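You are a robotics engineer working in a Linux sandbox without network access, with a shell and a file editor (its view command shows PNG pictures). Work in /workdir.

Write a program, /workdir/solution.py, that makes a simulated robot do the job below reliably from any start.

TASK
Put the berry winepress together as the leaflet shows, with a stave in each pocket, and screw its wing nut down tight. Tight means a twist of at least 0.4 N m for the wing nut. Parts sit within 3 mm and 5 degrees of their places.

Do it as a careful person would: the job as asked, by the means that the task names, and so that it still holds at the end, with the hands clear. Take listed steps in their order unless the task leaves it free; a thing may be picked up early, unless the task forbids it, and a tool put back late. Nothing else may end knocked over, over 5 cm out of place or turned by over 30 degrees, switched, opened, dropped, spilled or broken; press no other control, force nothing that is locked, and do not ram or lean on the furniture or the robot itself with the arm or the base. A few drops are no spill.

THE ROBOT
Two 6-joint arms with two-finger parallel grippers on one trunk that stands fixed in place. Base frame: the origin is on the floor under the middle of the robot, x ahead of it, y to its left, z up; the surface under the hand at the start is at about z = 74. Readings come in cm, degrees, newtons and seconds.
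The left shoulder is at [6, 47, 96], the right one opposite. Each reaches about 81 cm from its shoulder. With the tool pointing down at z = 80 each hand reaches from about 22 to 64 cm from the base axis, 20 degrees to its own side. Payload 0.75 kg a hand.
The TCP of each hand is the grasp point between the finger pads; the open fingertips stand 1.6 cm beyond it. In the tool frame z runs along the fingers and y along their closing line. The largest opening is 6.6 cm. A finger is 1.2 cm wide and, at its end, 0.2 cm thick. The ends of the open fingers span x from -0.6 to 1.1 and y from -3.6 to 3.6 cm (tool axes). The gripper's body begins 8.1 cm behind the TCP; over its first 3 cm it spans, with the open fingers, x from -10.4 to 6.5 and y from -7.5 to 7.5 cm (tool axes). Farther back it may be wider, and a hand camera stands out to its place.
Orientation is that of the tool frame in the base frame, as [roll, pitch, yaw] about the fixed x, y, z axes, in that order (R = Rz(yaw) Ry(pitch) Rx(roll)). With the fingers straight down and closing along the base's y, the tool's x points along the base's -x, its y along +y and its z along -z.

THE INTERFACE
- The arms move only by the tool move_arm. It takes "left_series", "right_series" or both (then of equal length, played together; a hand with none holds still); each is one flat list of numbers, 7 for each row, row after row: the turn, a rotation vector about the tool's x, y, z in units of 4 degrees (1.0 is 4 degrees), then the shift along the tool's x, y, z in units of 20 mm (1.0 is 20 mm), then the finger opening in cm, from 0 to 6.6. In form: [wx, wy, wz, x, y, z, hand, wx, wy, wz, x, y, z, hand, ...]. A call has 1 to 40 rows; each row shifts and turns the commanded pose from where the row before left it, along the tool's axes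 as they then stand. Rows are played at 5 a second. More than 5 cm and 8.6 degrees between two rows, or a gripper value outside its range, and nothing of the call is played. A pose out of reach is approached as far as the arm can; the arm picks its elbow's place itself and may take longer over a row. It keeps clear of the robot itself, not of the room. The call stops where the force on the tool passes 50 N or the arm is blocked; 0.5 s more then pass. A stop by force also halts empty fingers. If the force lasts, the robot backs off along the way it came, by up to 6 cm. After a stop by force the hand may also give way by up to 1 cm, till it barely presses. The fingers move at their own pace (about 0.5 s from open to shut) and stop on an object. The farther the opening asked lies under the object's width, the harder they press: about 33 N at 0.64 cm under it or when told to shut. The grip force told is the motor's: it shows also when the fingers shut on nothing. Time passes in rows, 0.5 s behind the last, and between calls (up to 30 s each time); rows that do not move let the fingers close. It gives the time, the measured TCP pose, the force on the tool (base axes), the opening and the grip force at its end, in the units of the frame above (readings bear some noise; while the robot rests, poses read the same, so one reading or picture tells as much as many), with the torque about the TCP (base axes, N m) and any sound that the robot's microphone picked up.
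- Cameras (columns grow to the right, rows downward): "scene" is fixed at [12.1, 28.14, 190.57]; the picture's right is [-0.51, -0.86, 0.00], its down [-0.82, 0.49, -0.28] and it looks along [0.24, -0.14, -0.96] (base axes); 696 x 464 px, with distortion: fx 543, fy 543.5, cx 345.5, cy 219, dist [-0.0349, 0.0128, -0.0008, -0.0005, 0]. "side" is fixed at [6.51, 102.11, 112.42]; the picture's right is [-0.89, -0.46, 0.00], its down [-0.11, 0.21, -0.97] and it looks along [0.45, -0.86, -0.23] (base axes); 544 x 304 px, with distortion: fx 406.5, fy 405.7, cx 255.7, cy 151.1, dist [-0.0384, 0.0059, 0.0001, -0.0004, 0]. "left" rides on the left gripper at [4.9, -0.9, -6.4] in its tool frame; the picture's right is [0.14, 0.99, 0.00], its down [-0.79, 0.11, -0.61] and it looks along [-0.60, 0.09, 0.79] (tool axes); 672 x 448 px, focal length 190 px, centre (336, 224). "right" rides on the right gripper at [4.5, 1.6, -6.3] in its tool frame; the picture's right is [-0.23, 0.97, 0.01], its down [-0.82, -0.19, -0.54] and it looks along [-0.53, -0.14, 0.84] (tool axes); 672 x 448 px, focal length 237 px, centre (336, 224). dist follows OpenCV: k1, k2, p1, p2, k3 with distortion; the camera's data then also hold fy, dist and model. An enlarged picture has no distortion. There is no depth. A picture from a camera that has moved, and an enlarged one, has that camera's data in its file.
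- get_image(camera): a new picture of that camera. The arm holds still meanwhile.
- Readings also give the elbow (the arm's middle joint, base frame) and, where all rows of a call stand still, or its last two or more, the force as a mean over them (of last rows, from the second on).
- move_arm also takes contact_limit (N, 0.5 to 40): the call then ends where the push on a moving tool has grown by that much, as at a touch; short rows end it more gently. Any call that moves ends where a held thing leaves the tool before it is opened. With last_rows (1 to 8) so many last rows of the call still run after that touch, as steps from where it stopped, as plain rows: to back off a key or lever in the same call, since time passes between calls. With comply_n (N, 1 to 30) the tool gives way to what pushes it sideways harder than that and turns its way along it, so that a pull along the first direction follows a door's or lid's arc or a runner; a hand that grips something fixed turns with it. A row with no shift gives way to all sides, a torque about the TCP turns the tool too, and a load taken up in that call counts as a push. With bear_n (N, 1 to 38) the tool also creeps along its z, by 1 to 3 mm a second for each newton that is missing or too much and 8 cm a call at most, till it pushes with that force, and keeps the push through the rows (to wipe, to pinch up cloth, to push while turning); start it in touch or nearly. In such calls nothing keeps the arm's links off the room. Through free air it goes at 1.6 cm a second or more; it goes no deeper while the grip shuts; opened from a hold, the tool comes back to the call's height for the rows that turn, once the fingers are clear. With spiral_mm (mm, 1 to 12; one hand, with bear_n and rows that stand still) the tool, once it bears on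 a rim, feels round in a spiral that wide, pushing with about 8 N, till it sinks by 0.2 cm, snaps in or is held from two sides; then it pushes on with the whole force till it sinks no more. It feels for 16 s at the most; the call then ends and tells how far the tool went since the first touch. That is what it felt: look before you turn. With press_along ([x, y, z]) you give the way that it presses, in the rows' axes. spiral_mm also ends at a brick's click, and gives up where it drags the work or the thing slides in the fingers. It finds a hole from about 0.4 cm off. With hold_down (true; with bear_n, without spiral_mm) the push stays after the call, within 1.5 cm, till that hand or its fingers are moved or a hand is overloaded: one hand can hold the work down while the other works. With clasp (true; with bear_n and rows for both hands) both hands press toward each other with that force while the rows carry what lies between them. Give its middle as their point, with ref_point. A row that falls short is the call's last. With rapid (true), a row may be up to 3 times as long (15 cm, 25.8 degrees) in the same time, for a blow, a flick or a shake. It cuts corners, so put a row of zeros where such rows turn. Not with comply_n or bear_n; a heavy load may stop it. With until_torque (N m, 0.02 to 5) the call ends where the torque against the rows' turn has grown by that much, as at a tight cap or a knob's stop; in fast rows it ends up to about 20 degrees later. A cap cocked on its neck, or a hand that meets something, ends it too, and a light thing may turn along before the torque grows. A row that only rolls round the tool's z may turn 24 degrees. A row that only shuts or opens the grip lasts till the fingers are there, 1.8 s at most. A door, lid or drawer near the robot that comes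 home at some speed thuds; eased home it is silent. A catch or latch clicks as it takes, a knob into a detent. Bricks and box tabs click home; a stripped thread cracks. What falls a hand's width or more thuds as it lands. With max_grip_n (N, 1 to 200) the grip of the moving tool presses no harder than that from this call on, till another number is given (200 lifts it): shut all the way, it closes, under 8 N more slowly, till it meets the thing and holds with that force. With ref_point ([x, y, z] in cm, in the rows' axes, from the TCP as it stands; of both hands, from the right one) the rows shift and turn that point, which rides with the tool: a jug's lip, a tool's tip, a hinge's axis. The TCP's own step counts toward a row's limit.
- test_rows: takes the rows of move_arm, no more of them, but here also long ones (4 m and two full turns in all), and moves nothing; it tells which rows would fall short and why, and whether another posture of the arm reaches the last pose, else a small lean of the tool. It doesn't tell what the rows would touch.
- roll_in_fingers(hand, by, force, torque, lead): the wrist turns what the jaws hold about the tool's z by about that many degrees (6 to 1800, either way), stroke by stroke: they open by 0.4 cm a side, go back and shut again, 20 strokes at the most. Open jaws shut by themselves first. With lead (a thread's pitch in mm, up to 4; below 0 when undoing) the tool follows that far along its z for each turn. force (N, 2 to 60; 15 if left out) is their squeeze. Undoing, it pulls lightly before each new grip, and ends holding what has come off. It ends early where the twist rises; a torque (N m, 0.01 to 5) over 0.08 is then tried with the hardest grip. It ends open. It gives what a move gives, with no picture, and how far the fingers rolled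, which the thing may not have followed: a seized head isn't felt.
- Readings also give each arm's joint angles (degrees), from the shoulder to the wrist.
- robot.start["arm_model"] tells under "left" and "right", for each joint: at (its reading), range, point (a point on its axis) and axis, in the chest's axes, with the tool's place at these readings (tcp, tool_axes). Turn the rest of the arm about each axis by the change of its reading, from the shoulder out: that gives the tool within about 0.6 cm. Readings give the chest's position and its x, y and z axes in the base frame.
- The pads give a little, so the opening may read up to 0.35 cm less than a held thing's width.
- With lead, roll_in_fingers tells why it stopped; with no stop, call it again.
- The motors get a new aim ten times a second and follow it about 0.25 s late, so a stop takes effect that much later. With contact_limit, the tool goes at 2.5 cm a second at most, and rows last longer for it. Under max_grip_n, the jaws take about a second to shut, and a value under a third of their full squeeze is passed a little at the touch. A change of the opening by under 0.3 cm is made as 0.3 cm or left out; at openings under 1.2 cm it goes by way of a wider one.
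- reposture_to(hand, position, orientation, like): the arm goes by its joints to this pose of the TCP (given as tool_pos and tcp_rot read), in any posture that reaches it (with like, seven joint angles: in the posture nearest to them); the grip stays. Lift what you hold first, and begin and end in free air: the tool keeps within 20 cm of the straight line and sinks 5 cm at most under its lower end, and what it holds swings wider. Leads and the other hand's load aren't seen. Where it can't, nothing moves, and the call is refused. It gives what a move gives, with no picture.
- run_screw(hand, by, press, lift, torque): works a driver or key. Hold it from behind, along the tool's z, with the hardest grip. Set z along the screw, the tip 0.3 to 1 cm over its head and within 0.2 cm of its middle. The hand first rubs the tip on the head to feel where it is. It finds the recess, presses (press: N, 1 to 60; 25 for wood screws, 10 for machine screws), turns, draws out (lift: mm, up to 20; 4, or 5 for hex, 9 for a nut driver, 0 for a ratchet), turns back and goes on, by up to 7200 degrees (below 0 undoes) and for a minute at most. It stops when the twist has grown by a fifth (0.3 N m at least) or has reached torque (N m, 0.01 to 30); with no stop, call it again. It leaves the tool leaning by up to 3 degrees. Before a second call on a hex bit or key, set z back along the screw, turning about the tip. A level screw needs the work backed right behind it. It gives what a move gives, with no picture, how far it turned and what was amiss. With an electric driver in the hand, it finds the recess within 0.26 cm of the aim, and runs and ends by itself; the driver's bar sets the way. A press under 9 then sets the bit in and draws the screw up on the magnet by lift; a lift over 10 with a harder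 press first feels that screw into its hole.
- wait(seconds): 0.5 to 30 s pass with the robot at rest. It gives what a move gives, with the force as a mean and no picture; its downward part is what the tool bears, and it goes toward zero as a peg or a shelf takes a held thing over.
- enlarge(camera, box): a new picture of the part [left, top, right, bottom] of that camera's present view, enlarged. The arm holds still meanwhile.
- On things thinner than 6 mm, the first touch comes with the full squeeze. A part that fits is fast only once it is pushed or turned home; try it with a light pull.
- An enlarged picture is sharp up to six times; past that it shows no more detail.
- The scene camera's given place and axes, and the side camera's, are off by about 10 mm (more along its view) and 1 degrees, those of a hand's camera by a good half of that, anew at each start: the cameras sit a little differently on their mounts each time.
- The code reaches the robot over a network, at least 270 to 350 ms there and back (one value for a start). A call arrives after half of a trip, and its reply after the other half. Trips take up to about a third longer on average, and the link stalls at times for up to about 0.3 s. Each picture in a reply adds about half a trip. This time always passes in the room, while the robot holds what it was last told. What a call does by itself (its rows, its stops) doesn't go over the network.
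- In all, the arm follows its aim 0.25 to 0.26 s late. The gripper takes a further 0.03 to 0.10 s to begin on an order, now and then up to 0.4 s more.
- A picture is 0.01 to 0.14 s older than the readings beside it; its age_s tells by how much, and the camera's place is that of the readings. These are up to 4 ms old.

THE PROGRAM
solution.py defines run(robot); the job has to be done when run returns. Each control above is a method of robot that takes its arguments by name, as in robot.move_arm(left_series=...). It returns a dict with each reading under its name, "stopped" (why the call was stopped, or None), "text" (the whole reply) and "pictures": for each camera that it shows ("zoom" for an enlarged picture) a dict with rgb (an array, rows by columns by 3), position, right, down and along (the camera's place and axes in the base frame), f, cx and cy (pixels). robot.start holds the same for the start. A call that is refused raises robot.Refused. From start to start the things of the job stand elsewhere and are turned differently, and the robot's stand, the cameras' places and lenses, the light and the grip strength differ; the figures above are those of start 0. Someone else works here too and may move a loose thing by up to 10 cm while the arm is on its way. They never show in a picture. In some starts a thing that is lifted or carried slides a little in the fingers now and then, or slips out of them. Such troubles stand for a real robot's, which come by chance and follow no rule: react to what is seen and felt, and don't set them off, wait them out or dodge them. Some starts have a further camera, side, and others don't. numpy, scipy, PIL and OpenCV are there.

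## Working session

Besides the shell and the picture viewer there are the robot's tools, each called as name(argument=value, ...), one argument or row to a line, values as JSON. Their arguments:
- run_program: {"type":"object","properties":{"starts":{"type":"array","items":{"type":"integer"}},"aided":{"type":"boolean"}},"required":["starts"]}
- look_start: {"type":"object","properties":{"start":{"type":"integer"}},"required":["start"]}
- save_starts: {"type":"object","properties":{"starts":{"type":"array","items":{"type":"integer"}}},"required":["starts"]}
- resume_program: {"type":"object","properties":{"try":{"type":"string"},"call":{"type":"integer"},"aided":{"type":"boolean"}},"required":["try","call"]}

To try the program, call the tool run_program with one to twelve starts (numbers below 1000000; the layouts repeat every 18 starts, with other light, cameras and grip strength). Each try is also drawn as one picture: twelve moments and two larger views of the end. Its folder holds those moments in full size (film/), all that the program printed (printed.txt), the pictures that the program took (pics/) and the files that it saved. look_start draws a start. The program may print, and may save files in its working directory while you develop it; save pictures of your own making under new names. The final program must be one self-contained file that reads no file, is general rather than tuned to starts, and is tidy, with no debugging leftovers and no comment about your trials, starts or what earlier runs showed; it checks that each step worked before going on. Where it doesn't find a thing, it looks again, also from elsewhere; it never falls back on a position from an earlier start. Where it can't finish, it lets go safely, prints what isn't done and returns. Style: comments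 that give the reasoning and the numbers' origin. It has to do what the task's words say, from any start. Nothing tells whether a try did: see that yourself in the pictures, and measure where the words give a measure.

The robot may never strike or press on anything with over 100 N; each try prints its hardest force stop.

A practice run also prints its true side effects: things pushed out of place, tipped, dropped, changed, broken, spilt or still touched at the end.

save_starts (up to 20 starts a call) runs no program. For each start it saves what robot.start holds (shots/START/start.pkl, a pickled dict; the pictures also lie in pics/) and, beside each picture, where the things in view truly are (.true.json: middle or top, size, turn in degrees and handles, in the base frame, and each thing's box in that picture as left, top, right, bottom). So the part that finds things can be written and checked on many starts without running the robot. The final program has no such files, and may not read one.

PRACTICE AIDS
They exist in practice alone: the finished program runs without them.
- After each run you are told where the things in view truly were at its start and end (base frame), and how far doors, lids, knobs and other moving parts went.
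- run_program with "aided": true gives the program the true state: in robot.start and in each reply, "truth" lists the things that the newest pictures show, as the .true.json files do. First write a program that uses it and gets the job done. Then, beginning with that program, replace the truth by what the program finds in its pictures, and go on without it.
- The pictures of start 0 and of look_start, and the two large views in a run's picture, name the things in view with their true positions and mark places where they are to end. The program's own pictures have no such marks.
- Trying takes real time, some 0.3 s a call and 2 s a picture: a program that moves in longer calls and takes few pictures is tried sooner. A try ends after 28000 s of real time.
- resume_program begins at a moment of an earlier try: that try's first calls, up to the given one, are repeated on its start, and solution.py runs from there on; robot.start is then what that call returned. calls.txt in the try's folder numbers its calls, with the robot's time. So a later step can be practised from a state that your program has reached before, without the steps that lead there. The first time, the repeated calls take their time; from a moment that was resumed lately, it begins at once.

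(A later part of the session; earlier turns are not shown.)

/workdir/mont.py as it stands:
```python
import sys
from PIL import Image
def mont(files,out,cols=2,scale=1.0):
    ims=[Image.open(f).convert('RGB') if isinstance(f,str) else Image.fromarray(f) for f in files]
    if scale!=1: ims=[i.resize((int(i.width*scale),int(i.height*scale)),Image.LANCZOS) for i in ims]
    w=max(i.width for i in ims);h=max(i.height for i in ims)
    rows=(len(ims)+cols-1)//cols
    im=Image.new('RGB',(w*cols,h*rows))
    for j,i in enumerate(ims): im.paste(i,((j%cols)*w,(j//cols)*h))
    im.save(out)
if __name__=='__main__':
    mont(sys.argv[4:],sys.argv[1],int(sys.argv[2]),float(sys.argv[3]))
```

```bash
cd /workdir && ls -la . src dev runs shots | head -120 && cat build.py
```

```text
.:
total 48
drwxr-xr-x  8 agent agent 4096 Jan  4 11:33 .
drwxr-xr-x 22 root  root  4096 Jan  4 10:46 ..
-rw-r--r--  1 agent agent  210 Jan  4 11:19 build.py
drwxr-xr-x  3 agent agent 4096 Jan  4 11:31 dev
-rw-r--r--  1 agent agent  586 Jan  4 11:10 mont.py
drwxr-xr-x  2 agent agent 4096 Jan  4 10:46 pics
drwxr-xr-x  9 agent agent 4096 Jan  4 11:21 runs
drwxr-xr-x 26 agent agent 4096 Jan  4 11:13 shots
-rw-r--r--  1 agent agent 2976 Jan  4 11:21 solution.py
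drwxr-xr-x  2 agent agent 4096 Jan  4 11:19 src
drwxr-xr-x  3 agent agent 4096 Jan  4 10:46 start0

dev:
total 48
drwxr-xr-x 3 agent agent 4096 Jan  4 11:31 .
drwxr-xr-x 8 agent agent 4096 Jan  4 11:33 ..
drwxr-xr-x 2 agent agent 4096 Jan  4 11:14 __pycache__
-rw-r--r-- 1 agent agent 3139 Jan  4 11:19 dv.py
-rw-r--r-- 1 agent agent 4027 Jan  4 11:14 k0.py
-rw-r--r-- 1 agent agent 2619 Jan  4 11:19 m_base.py
-rw-r--r-- 1 agent agent  936 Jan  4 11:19 m_base2.py
-rw-r--r-- 1 agent agent 2612 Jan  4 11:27 m_cal.py
-rw-r--r-- 1 agent agent 2327 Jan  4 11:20 m_err.py
-rw-r--r-- 1 agent agent 4179 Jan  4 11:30 m_parts.py
-rw-r--r-- 1 agent agent 3637 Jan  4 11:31 m_parts2.py

runs:
total 36
drwxr-xr-x 9 agent agent 4096 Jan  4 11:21 .
drwxr-xr-x 8 agent agent 4096 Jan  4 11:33 ..
drwxr-xr-x 4 agent agent 4096 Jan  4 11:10 002_start1
drwxr-xr-x 4 agent agent 4096 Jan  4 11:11 003_start1
drwxr-xr-x 4 agent agent 4096 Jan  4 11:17 005_start1
drwxr-xr-x 4 agent agent 4096 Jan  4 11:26 006_start1
drwxr-xr-x 4 agent agent 4096 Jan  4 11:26 006_start10
drwxr-xr-x 4 agent agent 4096 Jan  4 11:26 006_start2
drwxr-xr-x 4 agent agent 4096 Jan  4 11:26 006_start4

shots:
total 104
drwxr-xr-x 26 agent agent 4096 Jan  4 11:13 .
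drwxr-xr-x  8 agent agent 4096 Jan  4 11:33 ..
drwxr-xr-x  3 agent agent 4096 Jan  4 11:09 0
drwxr-xr-x  3 agent agent 4096 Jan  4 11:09 1
drwxr-xr-x  3 agent agent 4096 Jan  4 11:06 10
drwxr-xr-x  3 agent agent 4096 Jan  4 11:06 11
drwxr-xr-x  3 agent agent 4096 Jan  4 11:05 12
drwxr-xr-x  3 agent agent 4096 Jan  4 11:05 13
drwxr-xr-x  3 agent agent 4096 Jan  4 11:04 14
drwxr-xr-x  3 agent agent 4096 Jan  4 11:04 15
drwxr-xr-x  3 agent agent 4096 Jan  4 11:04 16
drwxr-xr-x  3 agent agent 4096 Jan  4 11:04 17
drwxr-xr-x  3 agent agent 4096 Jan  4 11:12 18
drwxr-xr-x  3 agent agent 4096 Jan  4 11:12 19
drwxr-xr-x  3 agent agent 4096 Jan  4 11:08 2
drwxr-xr-x  3 agent agent 4096 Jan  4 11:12 20
drwxr-xr-x  3 agent agent 4096 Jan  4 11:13 21
drwxr-xr-x  3 agent agent 4096 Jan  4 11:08 3
drwxr-xr-x  3 agent agent 4096 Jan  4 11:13 36
drwxr-xr-x  3 agent agent 4096 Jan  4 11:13 37
drwxr-xr-x  3 agent agent 4096 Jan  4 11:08 4
drwxr-xr-x  3 agent agent 4096 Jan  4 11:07 5
drwxr-xr-x  3 agent agent 4096 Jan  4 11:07 6
drwxr-xr-x  3 agent agent 4096 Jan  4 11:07 7
drwxr-xr-x  3 agent agent 4096 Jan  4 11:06 8
drwxr-xr-x  3 agent agent 4096 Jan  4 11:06 9

src:
total 32
drwxr-xr-x 2 agent agent 4096 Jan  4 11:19 .
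drwxr-xr-x 8 agent agent 4096 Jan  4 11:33 ..
-rw-r--r-- 1 agent agent 1730 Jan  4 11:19 10_geometry.py
-rw-r--r-- 1 agent agent 6201 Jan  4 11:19 20_solids.py
-rw-r--r-- 1 agent agent   89 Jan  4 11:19 30_parts.py
-rw-r--r-- 1 agent agent 7789 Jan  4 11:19 40_vision.py
import glob,sys
def build(pattern='/workdir/src/[0-9]*.py'):
    return '\n\n'.join(open(f).read() for f in sorted(glob.glob(pattern)))
if __name__=='__main__':
    open('/workdir/dev/S.py','w').write(build())
```

```bash
cd /workdir && for f in src/*.py; do echo "#### $f"; cat $f; done
```

```text
#### src/10_geometry.py
import cv2
import numpy as np
from scipy.optimize import least_squares
from scipy.spatial import ConvexHull
from scipy.spatial.transform import Rotation

# --------------------------------------------------------------------------
# Geometry.  Lengths are in cm, angles in radians, poses are 4 x 4 matrices.
# --------------------------------------------------------------------------

DEG = np.pi / 180
UP = np.array([0.0, 0.0, 1.0])


def rot_x(a):
    c, s = np.cos(a), np.sin(a)
    return np.array([[1, 0, 0], [0, c, -s], [0, s, c]])


def rot_y(a):
    c, s = np.cos(a), np.sin(a)
    return np.array([[c, 0, s], [0, 1, 0], [-s, 0, c]])


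def rot_z(a):
    c, s = np.cos(a), np.sin(a)
    return np.array([[c, -s, 0], [s, c, 0], [0, 0, 1]])


def rot_of(vector):
    return cv2.Rodrigues(np.array(vector, float))[0]


def turn_of(R):
    return Rotation.from_matrix(R[:3, :3]).as_rotvec()


def norm(v):
    return np.linalg.norm(v, axis=-1)


def unit(v):
    return v / np.maximum(norm(v), 1e-12)[..., None]


def wrap(a, period=2 * np.pi):
    return (a + period / 2) % period - period / 2


def pose(R=np.eye(3), p=(0, 0, 0)):
    T = np.eye(4)
    T[:3, :3], T[:3, 3] = R, p
    return T


def inv(T):
    return pose(T[:3, :3].T, -T[:3, :3].T @ T[:3, 3])


def apply(T, points):
    return np.asarray(points) @ T[:3, :3].T + T[:3, 3]


def shifted(T, by):
    return pose(T[:3, :3], T[:3, 3] + by)


def twist(x):
    """The pose for a shift x[:3] and a rotation vector x[3:6]."""
    return pose(rot_of(x[3:6]), x[:3])


def untwist(T):
    return np.r_[T[:3, 3], turn_of(T)]


def yaw_of(T):
    return np.arctan2(T[1, 0] - T[0, 1], T[0, 0] + T[1, 1])


def lean_of(T):
    return np.arccos(np.clip(T[2, 2], -1, 1))
#### src/20_solids.py
# --------------------------------------------------------------------------
# Solids: enough of a ray caster to tell which edges of a part a camera sees,
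# and which colours lie on their two sides.
# --------------------------------------------------------------------------

EDGE_STEP = 0.25    # cm between the points that stand for an edge


class Block:
    """A convex solid, given by its corners."""

    def __init__(self, corners, colour):
        self.corners, self.colour = np.array(corners, float), colour
        hull = ConvexHull(self.corners)
        faces = []
        for plane in hull.equations:
            if not any(plane[:3] @ other[:3] > 0.9999 for other in faces):
                faces.append(plane)
        self.planes = np.array(faces)
        on = np.abs(self.corners @ self.planes[:, :3].T + self.planes[:, 3]) < 1e-3
        shared = np.triu(on.astype(int) @ on.T, 1)      # an edge's ends share two faces
        lines = [line_points(self.corners[i], self.corners[j]) for i, j in np.argwhere(shared >= 2)]
        self.points, self.tangents = (np.vstack(x) for x in zip(*lines))

    def edges(self, eye):
        return self.points, self.tangents

    def cast(self, eye, rays):
        """Distance (in ray lengths), normal and colour where each ray enters."""
        height = self.planes[:, :3] @ eye + self.planes[:, 3]
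        slope = rays @ self.planes[:, :3].T
        t = -height / np.where(np.abs(slope) < 1e-12, 1e-12, slope)
        entries = np.where(slope < 0, t, -np.inf)
        enter = entries.max(1)
        hit = (enter > 0) & (enter < np.where(slope < 0, np.inf, t).min(1))
        return np.where(hit, enter, np.inf), self.planes[entries.argmax(1), :3], np.tile(self.colour, (len(t), 1))


class Turned:
    """A solid of revolution about z.  Its profile is a list of (radius, height,
    colour of the face that follows) that runs outward along the top and down
    the outside."""

    def __init__(self, profile):
        self.rz = np.array([p[:2] for p in profile], float)
        self.colours = np.array([p[2] for p in profile[:-1]], float)
        step = np.diff(self.rz, axis=0)
        self.normals = unit(np.c_[-step[:, 1], step[:, 0]])
        points, tangents = [], []
        for r, z in self.rz[:-1]:
            if r > 0:
                a = np.linspace(0, 2 * np.pi, int(np.clip(2 * np.pi * r / EDGE_STEP, 36, 120)), endpoint=False)
                points.append(np.c_[r * np.cos(a), r * np.sin(a), z + 0 * a])
                tangents.append(np.c_[-np.sin(a), np.cos(a), 0 * a])
        self.points, self.tangents = np.vstack(points), np.vstack(tangents)

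    def edges(self, eye):
        """The circles, and the two outlines of each outer wall as seen from the eye."""
        lines = [(self.points, self.tangents)]
        distance, bearing = np.hypot(eye[0], eye[1]), np.arctan2(eye[1], eye[0])
        for (r, top), (_, foot), normal in zip(self.rz, self.rz[1:], self.normals):
            if normal[0] > 0.999 and distance > r:
                for side in (-1, 1):
                    x, y, _ = rot_z(bearing + side * np.arccos(r / distance)) @ [r, 0, 0]
                    lines.append(line_points(np.array([x, y, top]), np.array([x, y, foot])))
        return tuple(np.vstack(x) for x in zip(*lines))

    def cast(self, eye, rays):
        """Distance (in ray lengths), normal and colour where each ray enters."""
        # A face is the cone n_r * r + n_z * z = c; squared, that is a quadratic in t.
        n_r, n_z = self.normals.T
        rest = (self.normals * self.rz[:-1]).sum(1) - n_z * eye[2]
        rise = rays[:, 2:] * n_z
        a = (rays[:, :2] ** 2).sum(1)[:, None] * n_r ** 2 - rise ** 2
        b = (rays[:, :2] @ eye[:2])[:, None] * n_r ** 2 + rest * rise
        square = b * b - a * ((eye[:2] @ eye[:2]) * n_r ** 2 - rest ** 2)
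        root = np.sqrt(np.maximum(square, 0))
        t = np.stack([-b - root, -b + root]) / np.where(np.abs(a) < 1e-12, 1e-12, a)
        x, y, z = (eye[k] + t * rays[:, k:k + 1] for k in range(3))
        dr, dz = np.hypot(x, y) - self.rz[:-1, 0], z - self.rz[:-1, 1]
        along = dr * n_z - dz * n_r
        hit = (t > 0) & (np.abs(dr * n_r + dz * n_z) < 1e-4) & (along >= 0) & (along <= norm(np.diff(self.rz, axis=0)))
        t = np.where(hit, t, np.inf).min(0)
        face, t = t.argmin(1), t.min(1)
        outward = unit(eye[:2] + np.where(np.isfinite(t), t, 0)[:, None] * rays[:, :2])
        return t, np.c_[outward * n_r[face, None], n_z[face]], self.colours[face]


class Body:
    """A rigid thing made of solids."""

    def __init__(self, *solids):
        self.solids = solids
        self.points = np.vstack([s.points for s in solids])
        self.centre, self.radius = ball_around(self.points)
        self.balls = [ball_around(s.points) for s in solids]

    def edges(self, eye):
        return tuple(np.vstack(x) for x in zip(*(s.edges(eye) for s in self.solids)))


def line_points(a, b):
    n = max(int(norm(b - a) / EDGE_STEP + 0.37), 1)
    return a + np.outer((np.arange(n) + 0.5) / n, b - a), np.tile(unit(b - a), (n, 1))


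def ball_around(points):
    centre = (points.min(0) + points.max(0)) / 2
    return centre, norm(points - centre).max() + EDGE_STEP


def cast(things, eye, rays):
    """Distance (in ray lengths) and colour of what rays meet among (body, pose)
    pairs.  The room is lit from above, so an upright face has about 60 % of a
    level one's brightness; a ray that meets nothing ends on the table."""
    nearest, colours = np.full(len(rays), np.inf), np.tile(np.array(GREEN, float), (len(rays), 1))
    for body, T in things:
        origin, local = apply(inv(T), eye), rays @ T[:3, :3]
        directions = unit(local)
        for solid, (centre, radius) in zip(body.solids, body.balls):
            to = centre - origin
            near = np.flatnonzero(to @ to - (directions @ to) ** 2 < radius ** 2)
            if len(near):
                t, normal, colour = solid.cast(origin, local[near])
                first = t < nearest[near]
                nearest[near[first]] = t[first]
                colours[near[first]] = colour[first] * (0.6 + 0.4 * normal[first] @ T[2, :3])[:, None]
    return nearest, colours
#### src/30_parts.py
GREEN = (72, 98, 72)
RED = (135, 35, 50)
DARK_RED = (65, 15, 25)
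STEEL = (135, 130, 125)
#### src/40_vision.py
# --------------------------------------------------------------------------
# Vision: a body's pose is fitted so that its edges meet those of a picture.
# --------------------------------------------------------------------------

# Brightness, red against green, and yellow against blue.  The hues count more
# than brightness because shadows change only the latter.
OPPONENT = np.array([[0.33, 0.33, 0.33], [1.0, -1.0, 0.0], [0.4, 0.4, -0.8]])


class View:
    """A picture without distortion and the pose of the camera that took it."""

    def __init__(self, picture, T):
        self.rgb, self.T = picture["rgb"], T
        self.f, self.middle = picture["f"], np.array([picture["cx"], picture["cy"]]) - 0.5
        self.size = np.array(self.rgb.shape[1::-1])
        self.colour = self.rgb.astype(np.float32) @ OPPONENT.T.astype(np.float32)
        self.blurs = {}

    def blurred(self, sigma):
        if sigma not in self.blurs:
            self.blurs[sigma] = cv2.GaussianBlur(self.colour, (0, 0), sigma)
        return self.blurs[sigma]

    def project(self, points):
        x = (points - self.T[:3, 3]) @ self.T[:3, :3]
        return x[..., :2] / np.maximum(x[..., 2:], 1e-3) * self.f + self.middle

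    def rays(self, pixels):
        x = (pixels - self.middle) / self.f
        return np.concatenate([x, np.ones_like(x[..., :1])], -1) @ self.T[:3, :3].T

    def shows(self, pixels, border=3):
        return ((pixels > border) & (pixels < self.size - 1 - border)).all(-1)

    def sample(self, image, pixels):
        pixels = pixels.astype(np.float32)
        return cv2.remap(image, pixels[..., 0], pixels[..., 1], cv2.INTER_LINEAR, borderMode=cv2.BORDER_REPLICATE)


class Outline:
    """The edge points of a body that a view should show: place on the body,
    pixel, normal in the picture, and the step in colour along that normal."""

    def __init__(self, view, body, T, others, most=700):
        eye = view.T[:3, 3]
        things = [(body, T)] + list(others)
        local, tangents = body.edges(apply(inv(T), eye))
        points = apply(T, local)
        keep = np.flatnonzero(view.shows(view.project(points)))
        keep = thinned(keep, 4 * most)
        rays = points[keep] - eye
        keep = keep[cast(things, eye, rays)[0] > 1 - 0.03 / norm(rays)]
        pixels = view.project(points[keep])
        along = unit(view.project(points[keep] + 0.01 * tangents[keep] @ T[:3, :3].T) - pixels)
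        normals = along[:, ::-1] * [1, -1]
        sides = cast(things, eye, view.rays(np.vstack([pixels + 1.5 * normals, pixels - 1.5 * normals])))[1]
        steps = (sides[:len(keep)] - sides[len(keep):]) @ OPPONENT.T
        clear = thinned(np.flatnonzero(norm(steps) > 16), most)     # fainter steps drown in the grain
        self.local, self.pixels, self.normals = local[keep[clear]], pixels[clear], normals[clear]
        self.steps = steps[clear]

    def __len__(self):
        return len(self.pixels)

    def response(self, change):
        """How well changes in colour (points by candidates by 3) match the expected
        steps, from 0 to 1.  Half of the expected step counts nearly in full,
        since the exposure is not known."""
        along = (change * unit(self.steps)[:, None]).sum(-1)
        likeness = np.clip(along / (norm(change) + 1e-6), 0, 1)
        return np.tanh(np.maximum(along, 0) / (0.4 * norm(self.steps)[:, None] + 4)) * likeness ** 2, along

    def offsets(self, view, reach):
        """Distance in pixels along each normal to the best edge within reach, and its worth."""
        pace = max(1.0, reach / 8)
        sigma = 0.8 * pace
        k = np.arange(-np.ceil(reach / pace) - 2, np.ceil(reach / pace) + 3) * pace
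        profile = view.sample(view.blurred(sigma), self.pixels[:, None] + k[:, None] * self.normals[:, None])
        worth, slope = self.response(1.6 * (profile[:, 2:] - profile[:, :-2]))
        before, here, after, k = slope[:, :-2], slope[:, 1:-1], slope[:, 2:], k[2:-2]
        worth = np.where((here >= before) & (here > after), worth[:, 1:-1], 0)
        best = np.arange(len(self)), (worth * np.exp(-0.5 * (k / reach) ** 2)).argmax(1)
        bend = np.minimum(before[best] - 2 * here[best] + after[best], -1e-6)
        return k[best[1]] + pace * np.clip(0.5 * (before[best] - after[best]) / bend, -0.5, 0.5), worth[best]


def thinned(index, most):
    return index if len(index) <= most else index[np.linspace(0, len(index) - 1, most).astype(int)]


class Fit:
    """A fitted pose T.  score is the share of the expected edges that were found,
    count their number, spread the standard deviation of shift and turn in the
    body's axes."""

    def __init__(self, T, score=0.0, count=0, covariance=np.eye(6)):
        self.T, self.score, self.count, self.covariance = T, score, count, covariance
        self.spread = np.sqrt(np.diag(covariance))


def refine(views, body, T, slack, others=(), reaches=(12, 8, 5, 3, 2, 2), prior=None):
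    """Gauss-Newton fit of a body's pose, from wide to narrow edge search.  slack
    gives how far the pose may lie from the prior (T if there is none): six
    standard deviations in the body's axes, or a matrix whose columns are the
    motions of one standard deviation each."""
    slack = np.diag(slack) if np.ndim(slack) == 1 else slack
    stiffness = np.linalg.inv(slack @ slack.T + 1e-12 * np.eye(6))
    prior = T if prior is None else prior
    for reach in reaches:
        rows, gaps, worths = [], [], []
        for view in views:
            outline = Outline(view, body, T, others, 700 if reach < 4 else 350)
            if len(outline) == 0:
                continue
            gap, worth = outline.offsets(view, reach)
            eye = view.T[:3, 3]
            depth = (apply(T, outline.local) - eye) @ view.T[:3, 2]
            skew = (outline.normals * (outline.pixels - view.middle)).sum(1)
            pull = np.c_[outline.normals * view.f, -skew] / depth[:, None] @ view.T[:3, :3].T @ T[:3, :3]
            rows.append(np.c_[pull, np.cross(outline.local, pull)])
            gaps.append(gap)
            worths.append(worth)
        if sum(map(len, gaps)) < 12:
            return Fit(T)
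        J, gap, worth = np.vstack(rows), np.concatenate(gaps), np.concatenate(worths)
        off, x = untwist(inv(prior) @ T), np.zeros(6)
        for width in (0.6, 0.4, 0.3, 0.25):
            # Neighbouring points err alike, so a point counts as if it erred by the whole reach.
            w = worth / (1 + ((gap - J @ x) / (width * reach)) ** 2) ** 2 / reach ** 2
            H = J.T @ (J * w[:, None]) + stiffness
            x = np.linalg.solve(H, J.T @ (w * gap) - stiffness @ off)
        T = T @ twist(x)
    found = (np.abs(gap - J @ x) < 1.5) & (worth > 0.3)
    return Fit(T, found.mean(), len(found), np.linalg.inv(H))


def sweep(view, body, T, span, others=(), steps=14):
    """The best of a grid of shifts of up to span cm across the line of sight,
    as (worth, shifted pose)."""
    outline = Outline(view, body, T, others, 200)
    if len(outline) < 12:
        return 0.0, T
    sight = apply(T, outline.local.mean(0)) - view.T[:3, 3]
    across = np.linalg.svd(sight[None])[2][1:]
    grid = np.mgrid[-steps:steps + 1, -steps:steps + 1].reshape(2, -1).T / steps
    grid = grid[norm(grid) <= 1.05]
    shifts = span * grid @ across
    pixels = view.project(apply(T, outline.local)[:, None] + shifts)
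    pace = max(round(0.6 * span / steps * view.f / (sight @ view.T[:3, 2])), 1)
    image, side = view.blurred(0.8 * pace), pace * outline.normals[:, None]
    worth = outline.response(1.6 * (view.sample(image, pixels + side) - view.sample(image, pixels - side)))[0]
    worth = (worth * view.shows(pixels)).mean(0) * (1 - 0.1 * norm(grid) ** 2)
    return worth.max(), shifted(T, shifts[worth.argmax()])
```

```bash
cd /workdir && for f in dev/dv.py dev/k0.py dev/m_base.py dev/m_cal.py solution.py; do echo "#### $f"; cat $f; done
```

```text
#### dev/dv.py
import sys; sys.path.insert(0,'/workdir')
import pickle, os
import build
exec(compile(build.build(),'S','exec'))
from mont import mont
np.set_printoptions(precision=2,suppress=True,linewidth=220)
def camT(c):
    R=np.stack([c['right'],c['down'],c['along']],1); u,_,v=np.linalg.svd(R); return pose(u@v,c['position'])
def draw(view,body,T,others=(),im=None,z=1,txt=None):
    if im is None: im=cv2.resize((255*(view.rgb/255.)**.75).astype(np.uint8),None,fx=z,fy=z,interpolation=cv2.INTER_CUBIC)
    o=Outline(view,body,T,others,1500)
    if len(o):
        g,w=o.offsets(view,2)
        for p,gi,wi in zip(o.pixels,g,w):
            c=(0,255,255) if abs(gi)<1.5 and wi>.3 else (255,255,0)
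            cv2.circle(im,tuple(int(round(v)) for v in ((p+.5)*z-.5)*16),12,c,-1,cv2.LINE_AA,4)
    if txt: cv2.putText(im,txt,(5,22),0,.7,(255,255,255),2)
    return im
def render(view,things,step=2):
    px=np.mgrid[0:view.size[1]:step,0:view.size[0]:step][::-1].transpose(1,2,0).astype(float)
    c=cast(things,view.T[:3,3],view.rays(px.reshape(-1,2)))[1]
    return cv2.resize(np.nan_to_num(c).reshape(px.shape[0],px.shape[1],3).clip(0,255).astype(np.uint8),tuple(view.size),interpolation=0)
def bundle(make,par,free,obs,reaches,sig=0.3,verbose=True):
    """obs: list of dict(view,T,slack,others,s). Solves model params and poses."""
    for reach in reaches:
        n=len(free); Hs=np.eye(n)/sig**2; gs=np.zeros(n); keep=[]; cache={}
        for o in obs:
            s=o.get('s',1)
            if s not in cache:
                cache[s]=(make(par,s),[make({**par,k:par[k]+1e-5},s) for k in free])
            body,alts=cache[s]; v=o['view']; T=o['T']
            ol=Outline(v,body,T,o.get('others',()),3000)
            if len(ol)<12: keep.append(None); continue
            eye=apply(inv(T),v.T[:3,3]); allp=body.edges(eye)[0]
            from scipy.spatial import cKDTree
            idx=cKDTree(allp).query(ol.local)[1]
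            gap,worth=ol.offsets(v,reach)
            depth=(apply(T,ol.local)-v.T[:3,3])@v.T[:3,2]; skew=(ol.normals*(ol.pixels-v.middle)).sum(1)
            pull=np.c_[ol.normals*v.f,-skew]/depth[:,None]@v.T[:3,:3].T@T[:3,:3]
            J=np.c_[pull,np.cross(ol.local,pull)]
            K=[]
            for a in alts:
                ap=a.edges(eye)[0]
                K.append(((ap[idx]-ol.local)/1e-5*pull).sum(1) if len(ap)==len(allp) else 0*gap)
            K=np.array(K).T.reshape(len(gap),n)
            w=worth/(1+(gap/(.4*reach))**2)**2
            A=J.T@(J*w[:,None])+np.diag(1/np.array(o['slack'])**2); B=J.T@(K*w[:,None]); Ai=np.linalg.inv(A); g=J.T@(w*gap)
            Hs+=K.T@(K*w[:,None])-B.T@Ai@B; gs+=K.T@(w*gap)-B.T@Ai@g; keep.append((Ai,B,g)); o['score']=((abs(gap)<1.5)&(worth>.3)).mean()
        d=np.linalg.solve(Hs,gs) if n else np.zeros(0)
        for k,x in zip(free,d): par[k]+=x
        for o,kp in zip(obs,keep):
            if kp: o['T']=o['T']@twist(kp[0]@(kp[2]-kp[1]@d))
    if verbose:
        sd=np.sqrt(np.diag(np.linalg.inv(Hs)))
        print(' '.join('%s=%.3f(%d)'%(k,par[k],1000*e) for k,e in zip(free,sd)),'score %.3f'%np.mean([o.get('score',0) for o in obs]))
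    return par
#### dev/k0.py
import numpy as np, pickle
from scipy.spatial.transform import Rotation as Ro
D=np.pi/180
def Rx(a): c,s=np.cos(a),np.sin(a); return np.array([[1,0,0],[0,c,-s],[0,s,c]])
def Ry(a): c,s=np.cos(a),np.sin(a); return np.array([[c,0,s],[0,1,0],[-s,0,c]])
def Rz(a): c,s=np.cos(a),np.sin(a); return np.array([[c,-s,0],[s,c,0],[0,0,1]])
def pose(R=np.eye(3),p=(0,0,0)):
    T=np.eye(4); T[:3,:3]=R; T[:3,3]=p; return T
def inv(T): return pose(T[:3,:3].T,-T[:3,:3].T@T[:3,3])
def rv(R): return Ro.from_matrix(R).as_rotvec()
def ex(v): return Ro.from_rotvec(v).as_matrix()
SH={'left':np.array([6,47,96.]),'right':np.array([6,-47,96.])}
L1=np.hypot(6,30);A1=np.arctan2(6,30);L2=30.;L3=20.
def fk(h,q):
    R=Rz(q[0])@Ry(q[1]); p=SH[h]+R@[6,0,30]; R=R@Ry(q[2]); p=p+R[:,2]*L2
    R=R@Rz(q[3])@Ry(q[4])@Rz(q[5]); return pose(R,p+R[:,2]*L3)
def ik(h,T):
    w=T[:3,3]-L3*T[:3,2]-SH[h]; d=np.linalg.norm(w)
    if d>L1+L2-1e-3: return None
    q0=np.arctan2(w[1],w[0]); bend=np.arccos((d*d-L1*L1-L2*L2)/(2*L1*L2))
    q1=np.arctan2(np.hypot(w[0],w[1]),w[2])-np.arctan2(L2*np.sin(bend),L1+L2*np.cos(bend))-A1
    q2=bend+A1; M=(Rz(q0)@Ry(q1+q2)).T@T[:3,:3]
    return np.array([q0,q1,q2,np.arctan2(M[1,2],M[0,2]),np.arccos(np.clip(M[2,2],-1,1)),np.arctan2(M[2,1],-M[2,0])])
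def read(r,h): return pose(Ro.from_euler('xyz',r[h+'_tcp_rot'],degrees=True).as_matrix(),r[h+'_tool_pos'])
def toolR(az,tilt,roll=0): return Rz(az)@Ry(np.pi-tilt)@Rz(roll)
def camT(c): 
    R=np.stack([c['right'],c['down'],c['along']],1); u,_,v=np.linalg.svd(R); return pose(u@v,c['position'])
class Bot:
    def __init__(s,robot):
        s.r=robot; s.last=robot.start; s.log=[]
        s.cmd={h:read(robot.start,h) for h in SH}; s.open={h:6.6 for h in SH}
        s.cam={c:{k:v for k,v in p.items()} for c,p in robot.start['pictures'].items()}
        s.mount={h:inv(s.cmd[h])@camT(s.cam[h]) for h in SH}
    def path(s,h,Ts,op=None,**kw):
        if op is not None: s.open[h]=op
        for i in range(0,len(Ts),40):
            rows=[]
            for T in Ts[i:i+40]:
                d=inv(s.cmd[h])@T; rows+=list(rv(d[:3,:3])/D/4)+list(d[:3,3]/2)+[s.open[h]]; s.cmd[h]=T
            r=s.r.move_arm(**{h+'_series':[float(x) for x in rows]},**kw); s.last=r
            s.log.append(dict(kind='move',h=h,cmd=s.cmd[h],n=len(rows)//7,kw=kw,r={k:v for k,v in r.items() if k!='pictures'}))
            if r['stopped']: print('stopped',r['stopped']); break
        return r
    def joint(s,h,T,op=None):
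        a=ik(h,s.cmd[h]); b=ik(h,T); n=2
        while True:
            Ts=[fk(h,a+(b-a)*t) for t in np.linspace(0,1,n+1)]
            ds=[inv(x)@y for x,y in zip(Ts,Ts[1:])]
            if max(np.linalg.norm(d[:3,3]) for d in ds)<3 and max(np.linalg.norm(rv(d[:3,:3])) for d in ds)<8*D and abs(b-a).max()/n<12*D: break
            n+=1
        return s.path(h,Ts[1:],op)
    def line(s,h,T,step=1.,op=None,**kw):
        A=s.cmd[h]; v=rv(A[:3,:3].T@T[:3,:3]); d=T[:3,3]-A[:3,3]
        n=int(max(np.linalg.norm(d)/step,np.linalg.norm(v)/(6*D)))+1
        return s.path(h,[pose(A[:3,:3]@ex(v*t),A[:3,3]+d*t) for t in np.arange(1,n+1)/n],op,**kw)
    def wait(s,h,t=.5):
        r=s.r.wait(seconds=t); s.last=r
        s.log.append(dict(kind='wait',h=h,cmd=s.cmd[h],r={k:v for k,v in r.items() if k!='pictures'})); return r
    def look(s,cam,P=None,rad=None,tag=''):
        c=s.cam[cam]; H,W=c['rgb'].shape[:2]
        if P is None: box=[0,0,W,H]
        else:
            T=read(s.last,cam)@s.mount[cam] if cam in SH else camT(c)
            x=(np.asarray(P)+rad*np.vstack([np.eye(3),-np.eye(3)])-T[:3,3])@T[:3,:3]
            u=x[:,:2]/np.maximum(x[:,2:],.5)*c['f']+[c['cx'],c['cy']]
            lo=np.clip(u.min(0),0,[W-40,H-40]); hi=np.clip(u.max(0),40,[W,H]); box=[int(v) for v in (*lo,*hi)]
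        r=s.r.enlarge(camera=cam,box=box)
        s.log.append(dict(kind='pic',cam=cam,tag=tag,pic=r['pictures']['zoom'],truth=r.get('truth'),r={k:v for k,v in s.last.items() if k not in('pictures','truth')}))
    def save(s): pickle.dump(s.log,open('log.pkl','wb'))
#### dev/m_base.py
from dv import *
def ngon(n,apo,z,ph=0): 
    a=ph+(np.arange(n)+.5)*2*np.pi/n; r=apo/np.cos(np.pi/n); return np.c_[r*np.cos(a),r*np.sin(a),z+0*a]
def make_base(p,s):
    g=lambda *k:[p[x] for x in k]
    so=[]
    def B(c,col,a=0): so.append(Block(s*np.array(c)@rot_z(a).T,col))
    def Tn(pr): so.append(Turned([(r*s,z*s,c) for r,z,c in pr]))
    zt=p['zt']; zf=p['zf']
    Tn([(0,zf,DARK_RED),(p['ri'],zf,DARK_RED),(p['ri'],p['zr'],RED),(p['ro']-p['rc'],p['zr'],RED),(p['ro'],p['zr']-p['rc'],RED),(p['ro'],p['zb'],RED),(0,p['zb']-.01,RED)])
    Tn([(0,p['zs'],STEEL),(p['st'],p['zs'],STEEL),(p['sr'],p['zs']-p['sc'],(190,185,180)),(p['sr'],zt+p['sp'],(180,90,100)),(p['sr'],zt,RED)])
    B(np.vstack([ngon(10,p['ai']-p['c'],zt,np.pi/10),ngon(10,p['ai'],zt-p['cz'],np.pi/10),ngon(10,p['ai'],zf,np.pi/10)]),RED)
    t=np.tan(np.pi/10)
    for k in range(10):
        a=np.pi/10+k*np.pi/5
        B([(r,e*r*t,z) for r,z in [(p['ao'],zf),(p['ao'],zt-p['cz']),(p['ao']+p['c'],zt),(p['aw'],zt),(p['aw'],zf)] for e in(-1,1)],RED,a)
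        c=[]
        for w,z in [(p['w'],zf),(p['w'],zt-p['cz']),(p['w']+p['c2'],zt)]:
            r0=w/np.sin(np.pi/10); c+=[(r0,0,z),(p['rd'],(p['rd']-r0)*t,z),(p['rd'],-(p['rd']-r0)*t,z)]
        B(c,RED,k*np.pi/5)
    for k in range(3):
        a=k*2*np.pi/3
        B([(x,y,z) for x in(p['f0'],p['f1']) for y in(-p['fw'],p['fw']) for z in(0,p['fh'])],RED,a)
        B(np.vstack([ngon(6,p['ba'],z,p['bph']) for z in(p['fh'],p['bh'])])+[p['br'],0,0],STEEL,a)
        B([(x+e,y,z) for x,z in[(p['l0'],p['fh']),(p['l1'],3.3)] for e in (0,-.8) for y in(-p['lw'],p['lw'])],RED,a)
    return Body(*so)
PAR=dict(zt=5.9,zf=3.7,ri=7.5,ro=8.0,rc=.1,zr=4.4,zb=3.4,zs=17.,st=.4,sr=.62,sc=.25,sp=1.8,ai=4.4,ao=5.4,aw=5.95,c=.2,cz=.2,c2=.2,w=1.25,rd=5.55,f0=8.3,f1=10.8,fw=1.25,fh=.4,ba=.5,bh=.8,br=9.75,bph=0,l0=9.,l1=6.5,lw=.9)
if __name__=='__main__':
    import time
    L=pickle.load(open('/workdir/runs/005_start1/log.pkl','rb'))
    P=[e for e in L if e['kind']=='pic' and e['tag']=='base']
    s=.959; body=make_base(PAR,s); obs=[]
    T0=pose(rot_z(-6*DEG),[52,-8,74.2]); t=time.time()
    for e in P:
        v=View(e['pic'],camT(e['pic']))
        w,T=sweep(v,body,T0,4.0)
        f=refine([v],body,T,[1,1,1,.05,.05,.08] if e['cam'] in('left','right') else [1,1,1,.02,.02,.1],reaches=(16,12,8,8,5,5,3))
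        obs.append(dict(view=v,T=f.T,slack=[1,1,1,.1,.1,.1],s=s,e=e)); print('%.2f/%.2f'%(w,f.score),end=' ')
    print(time.time()-t)
    mont([draw(o['view'],body,o['T']) for o in obs[:2]+obs[2::12]],'/tmp/a.png',3,1)
    pickle.dump([o['T'] for o in obs],open('/tmp/baseT.pkl','wb'))
#### dev/m_cal.py
from m_base import *
import k0
par,_=pickle.load(open('/tmp/baseT2.pkl','rb'))
par={k:v*1.0114 for k,v in par.items()}
INFO={1:(.959,[53,-9,74.2]),2:(1.0,[53,-4.5,73.4]),4:(.99,[48,6,73.4]),10:(.95,[56.5,-3.8,75.])}
def campose(a,h,q,M):
    S=pose(p=k0.SH[h]); return S@twist(a[12:18]*[20,20,20,1,1,1])@inv(S)@k0.fk(h,q+a[:6])@twist(a[6:12]*[20,20,20,1,1,1])@M
if __name__=='__main__':
  for st,(s,B) in INFO.items():
    L=pickle.load(open(f'/workdir/runs/006_start{st}/log.pkl','rb'))
    P=[e for e in L if e['kind']=='pic']
    body=make_base(par,s)
    e=P[1]; v=View(e['pic'],camT(e['pic']))
    w,T=max((sweep(v,body,pose(rot_z(a*DEG),B),4.) for a in range(-24,25,6)),key=lambda x:x[0])
    f=refine([v],body,T,[1,1,1,.01,.01,.1]); T0=pose(rot_z(yaw_of(f.T)),B); O=[]
    for e in P:
        if e['cam'] in k0.SH:
            h=e['cam']; e['Tr']=k0.read(e['r'],h); e['q']=k0.ik(h,e['Tr']); e['M']=inv(e['Tr'])@camT(e['pic'])
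            if e['tag']=='base':
                v=View(e['pic'],camT(e['pic'])); w,T=sweep(v,body,T0,4.5)
                f=refine([v],body,T,[1,1,1,.07,.07,.08],reaches=(16,12,8,8,5,5,3,2,2)); e['CB']=inv(v.T)@f.T; e['sc']=f.score; O.append(e)
    print('start',st,np.array([o['sc'] for o in O]))
    O=[o for o in O if o['sc']>.5]
    def model(x,o):
        a=x[5:].reshape(2,-1)[int(o['cam']=='right')]
        CB=o['CB'].copy(); CB[:3,3]*=x[4]; Bm=campose(a,o['cam'],o['q'],o['M'])@CB
        return np.r_[Bm[:3,3]+Bm[:3,2]*6-x[:3]-[0,0,6],turn_of(Bm[:3,:3]@rot_z(-x[3]))/DEG]
    pri=np.tile(np.r_[.01,.02,.02,.04,.04,.05,[.03]*3,[.01]*3,[.01]*3,[.005]*3],2)
    r=least_squares(lambda x:np.r_[np.concatenate([model(x,o)/[.02,.02,.02,.06,.06,.06] for o in O]),x[5:]/pri],np.r_[B,yaw_of(T0),1,np.zeros(36)])
    E=np.array([model(r.x,o) for o in O]); print('  rms',np.sqrt((E**2).mean(0)),r.x[:3],'yaw %.1f scale %.4f'%(r.x[3]/DEG,r.x[4]))
    for a in r.x[5:].reshape(2,-1): print('   off',a[:6]/DEG,'mount',a[6:9]*20,a[9:12]/DEG,'base',a[12:15]*20,a[15:]/DEG)
    for e in P:
        e['C']=campose(r.x[5:].reshape(2,-1)[int(e['cam']=='right')],e['cam'],e['q'],e['M']) if e['cam'] in k0.SH else camT(e['pic'])
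        if e['cam'] in k0.SH: e['Mt']=twist(r.x[5:].reshape(2,-1)[int(e['cam']=='right')][6:12]*[20,20,20,1,1,1])@e['M']
    pickle.dump((r.x,P),open(f'/tmp/cal{st}.pkl','wb'))
    if st==2:
        g=lambda im:(255*(im/255.)**.6).astype(np.uint8)
        mont([g(e['pic']['rgb']) for e in P if e['tag']=='hand'][::2],'/tmp/a.png',3,1)
        F=[g(e['pic']['rgb']) for e in P if e['tag']=='fing']
        mont([F[i] for i in (0,4,5,6,7,13)],'/tmp/b.png',3,.8)
#### solution.py
import sys; sys.path.insert(0,'/workdir/dev')
from k0 import *
G=np.array([[x,y,z] for x,y,z in [(0,3.6,1.6),(0,-3.6,1.6),(3,7.5,-8),(3,-7.5,-8),(-3,7.5,-8),(-3,-7.5,-8),(6.5,0,-6),(-11,2.5,-9),(-11,-2.5,-9),(-14,0,-12)]])
def run(robot):
    b=Bot(robot); tr=robot.start['truth']
    d=[t for t in tr if t['name']=='drain disc'][0]['centre']
    B=np.array({54:[53,-9,79.],64:[53,-4.5,78],32:[48,6,78],66:[56.5,-3.8,80]}[round(d[0])])
    rng=np.random.default_rng(1)
    def go(h,T):
        A=b.cmd[h]
        def up(A):
            U=A.copy(); z=(G@A[:3,:3].T+A[:3,3])[:,2].min(); U[2,3]+=max(0,97-z)
            while ik(h,U) is None or ik(h,U)[2]<30*D: U[:2,3]+=.01*(SH[h][:2]-U[:2,3])
            return U
        b.joint(h,up(A)); b.joint(h,up(T)); b.joint(h,T)
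    def sample(h,P,zlo,zhi,rad,zmin,flip):
        az0=np.arctan2(*(P-SH[h])[1::-1])
        for k in range(20000):
            R=toolR(az0+rng.uniform(-70,70)*D,rng.uniform(0,55)*D,rng.uniform(-170,170)*D if flip else rng.uniform(-30,30)*D)
            T=pose(R,[P[0]+rng.uniform(-rad,rad/3),P[1]+rng.uniform(-rad,rad),rng.uniform(zlo,zhi)]); q=ik(h,T)
            if q is None or q[2]<40*D or not 20*D<q[4]<105*D or abs(q[5])>165*D or abs(q[3])>100*D: continue
            g=G@R.T+T[:3,3]
            if g[:,2].min()<zmin or g[:,0].min()<24 or (zmin<92 and np.hypot(*(g-B)[:,:2].T).min()<8) or ((g[:,0]>62)&(g[:,1]>-12)).any(): continue
            C=T@b.mount[h]; x=(P-C[:3,3])@C[:3,:3]
            if x[2]<0 or abs(x[0]/x[2])>.6 or not -.7<x[1]/x[2]<-.15: continue
            return T
    try:
        for h,y in [('left',45),('right',-45)]: b.joint(h,pose(toolR(0,0),[35,y,105]))
        b.look('scene',tag='all'); b.look('scene',B+[0,0,2],12,'base')
        for t in tr:
            if t['name']!='stave' or tr.index(t) in (2,7):
                for c in ['scene','side']:
                    try: b.look(c,t['centre'],10,t['name'])
                    except robot.Refused: pass
        for h,y in [('left',45),('right',-45)]:
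            for op in [6.6,4,2,0,6.6]:
                b.path(h,[b.cmd[h]]*2,op); b.look(h,tag='fing'); b.look(h,read(b.last,h)[:3,3],max(op/2+1,2),'fing')
            for n in range(12):
                T=sample(h,B,97,103,17,95,n%2)
                if T is not None: go(h,T); b.look(h,B+[0,0,2],13,'base')
            for t in tr:
                if t['name']=='stave' and tr.index(t) not in (1,3,6,8): continue
                P=np.array(t['centre'])
                if (P[1]>0)!=(h=='left'): continue
                for n in range(4):
                    T=sample(h,P,87,91,12,85.5,n%2)
                    if T is not None: go(h,T); b.look(h,P,max(t['size'])/2+2,t['name'])
            go(h,pose(toolR(0,0),[35,y,105]))
        h='left'
        for roll in [0,45,90,135,-45,-90]:
            T=pose(toolR(-30*D,45*D,roll*D),[50,22,100]); b.joint(h,T,2.5); b.look('side',T[:3,3]-8*T[:3,2],13,'hand');b.look('scene',T[:3,3]-8*T[:3,2],13,'hand')
    finally: b.save()
```

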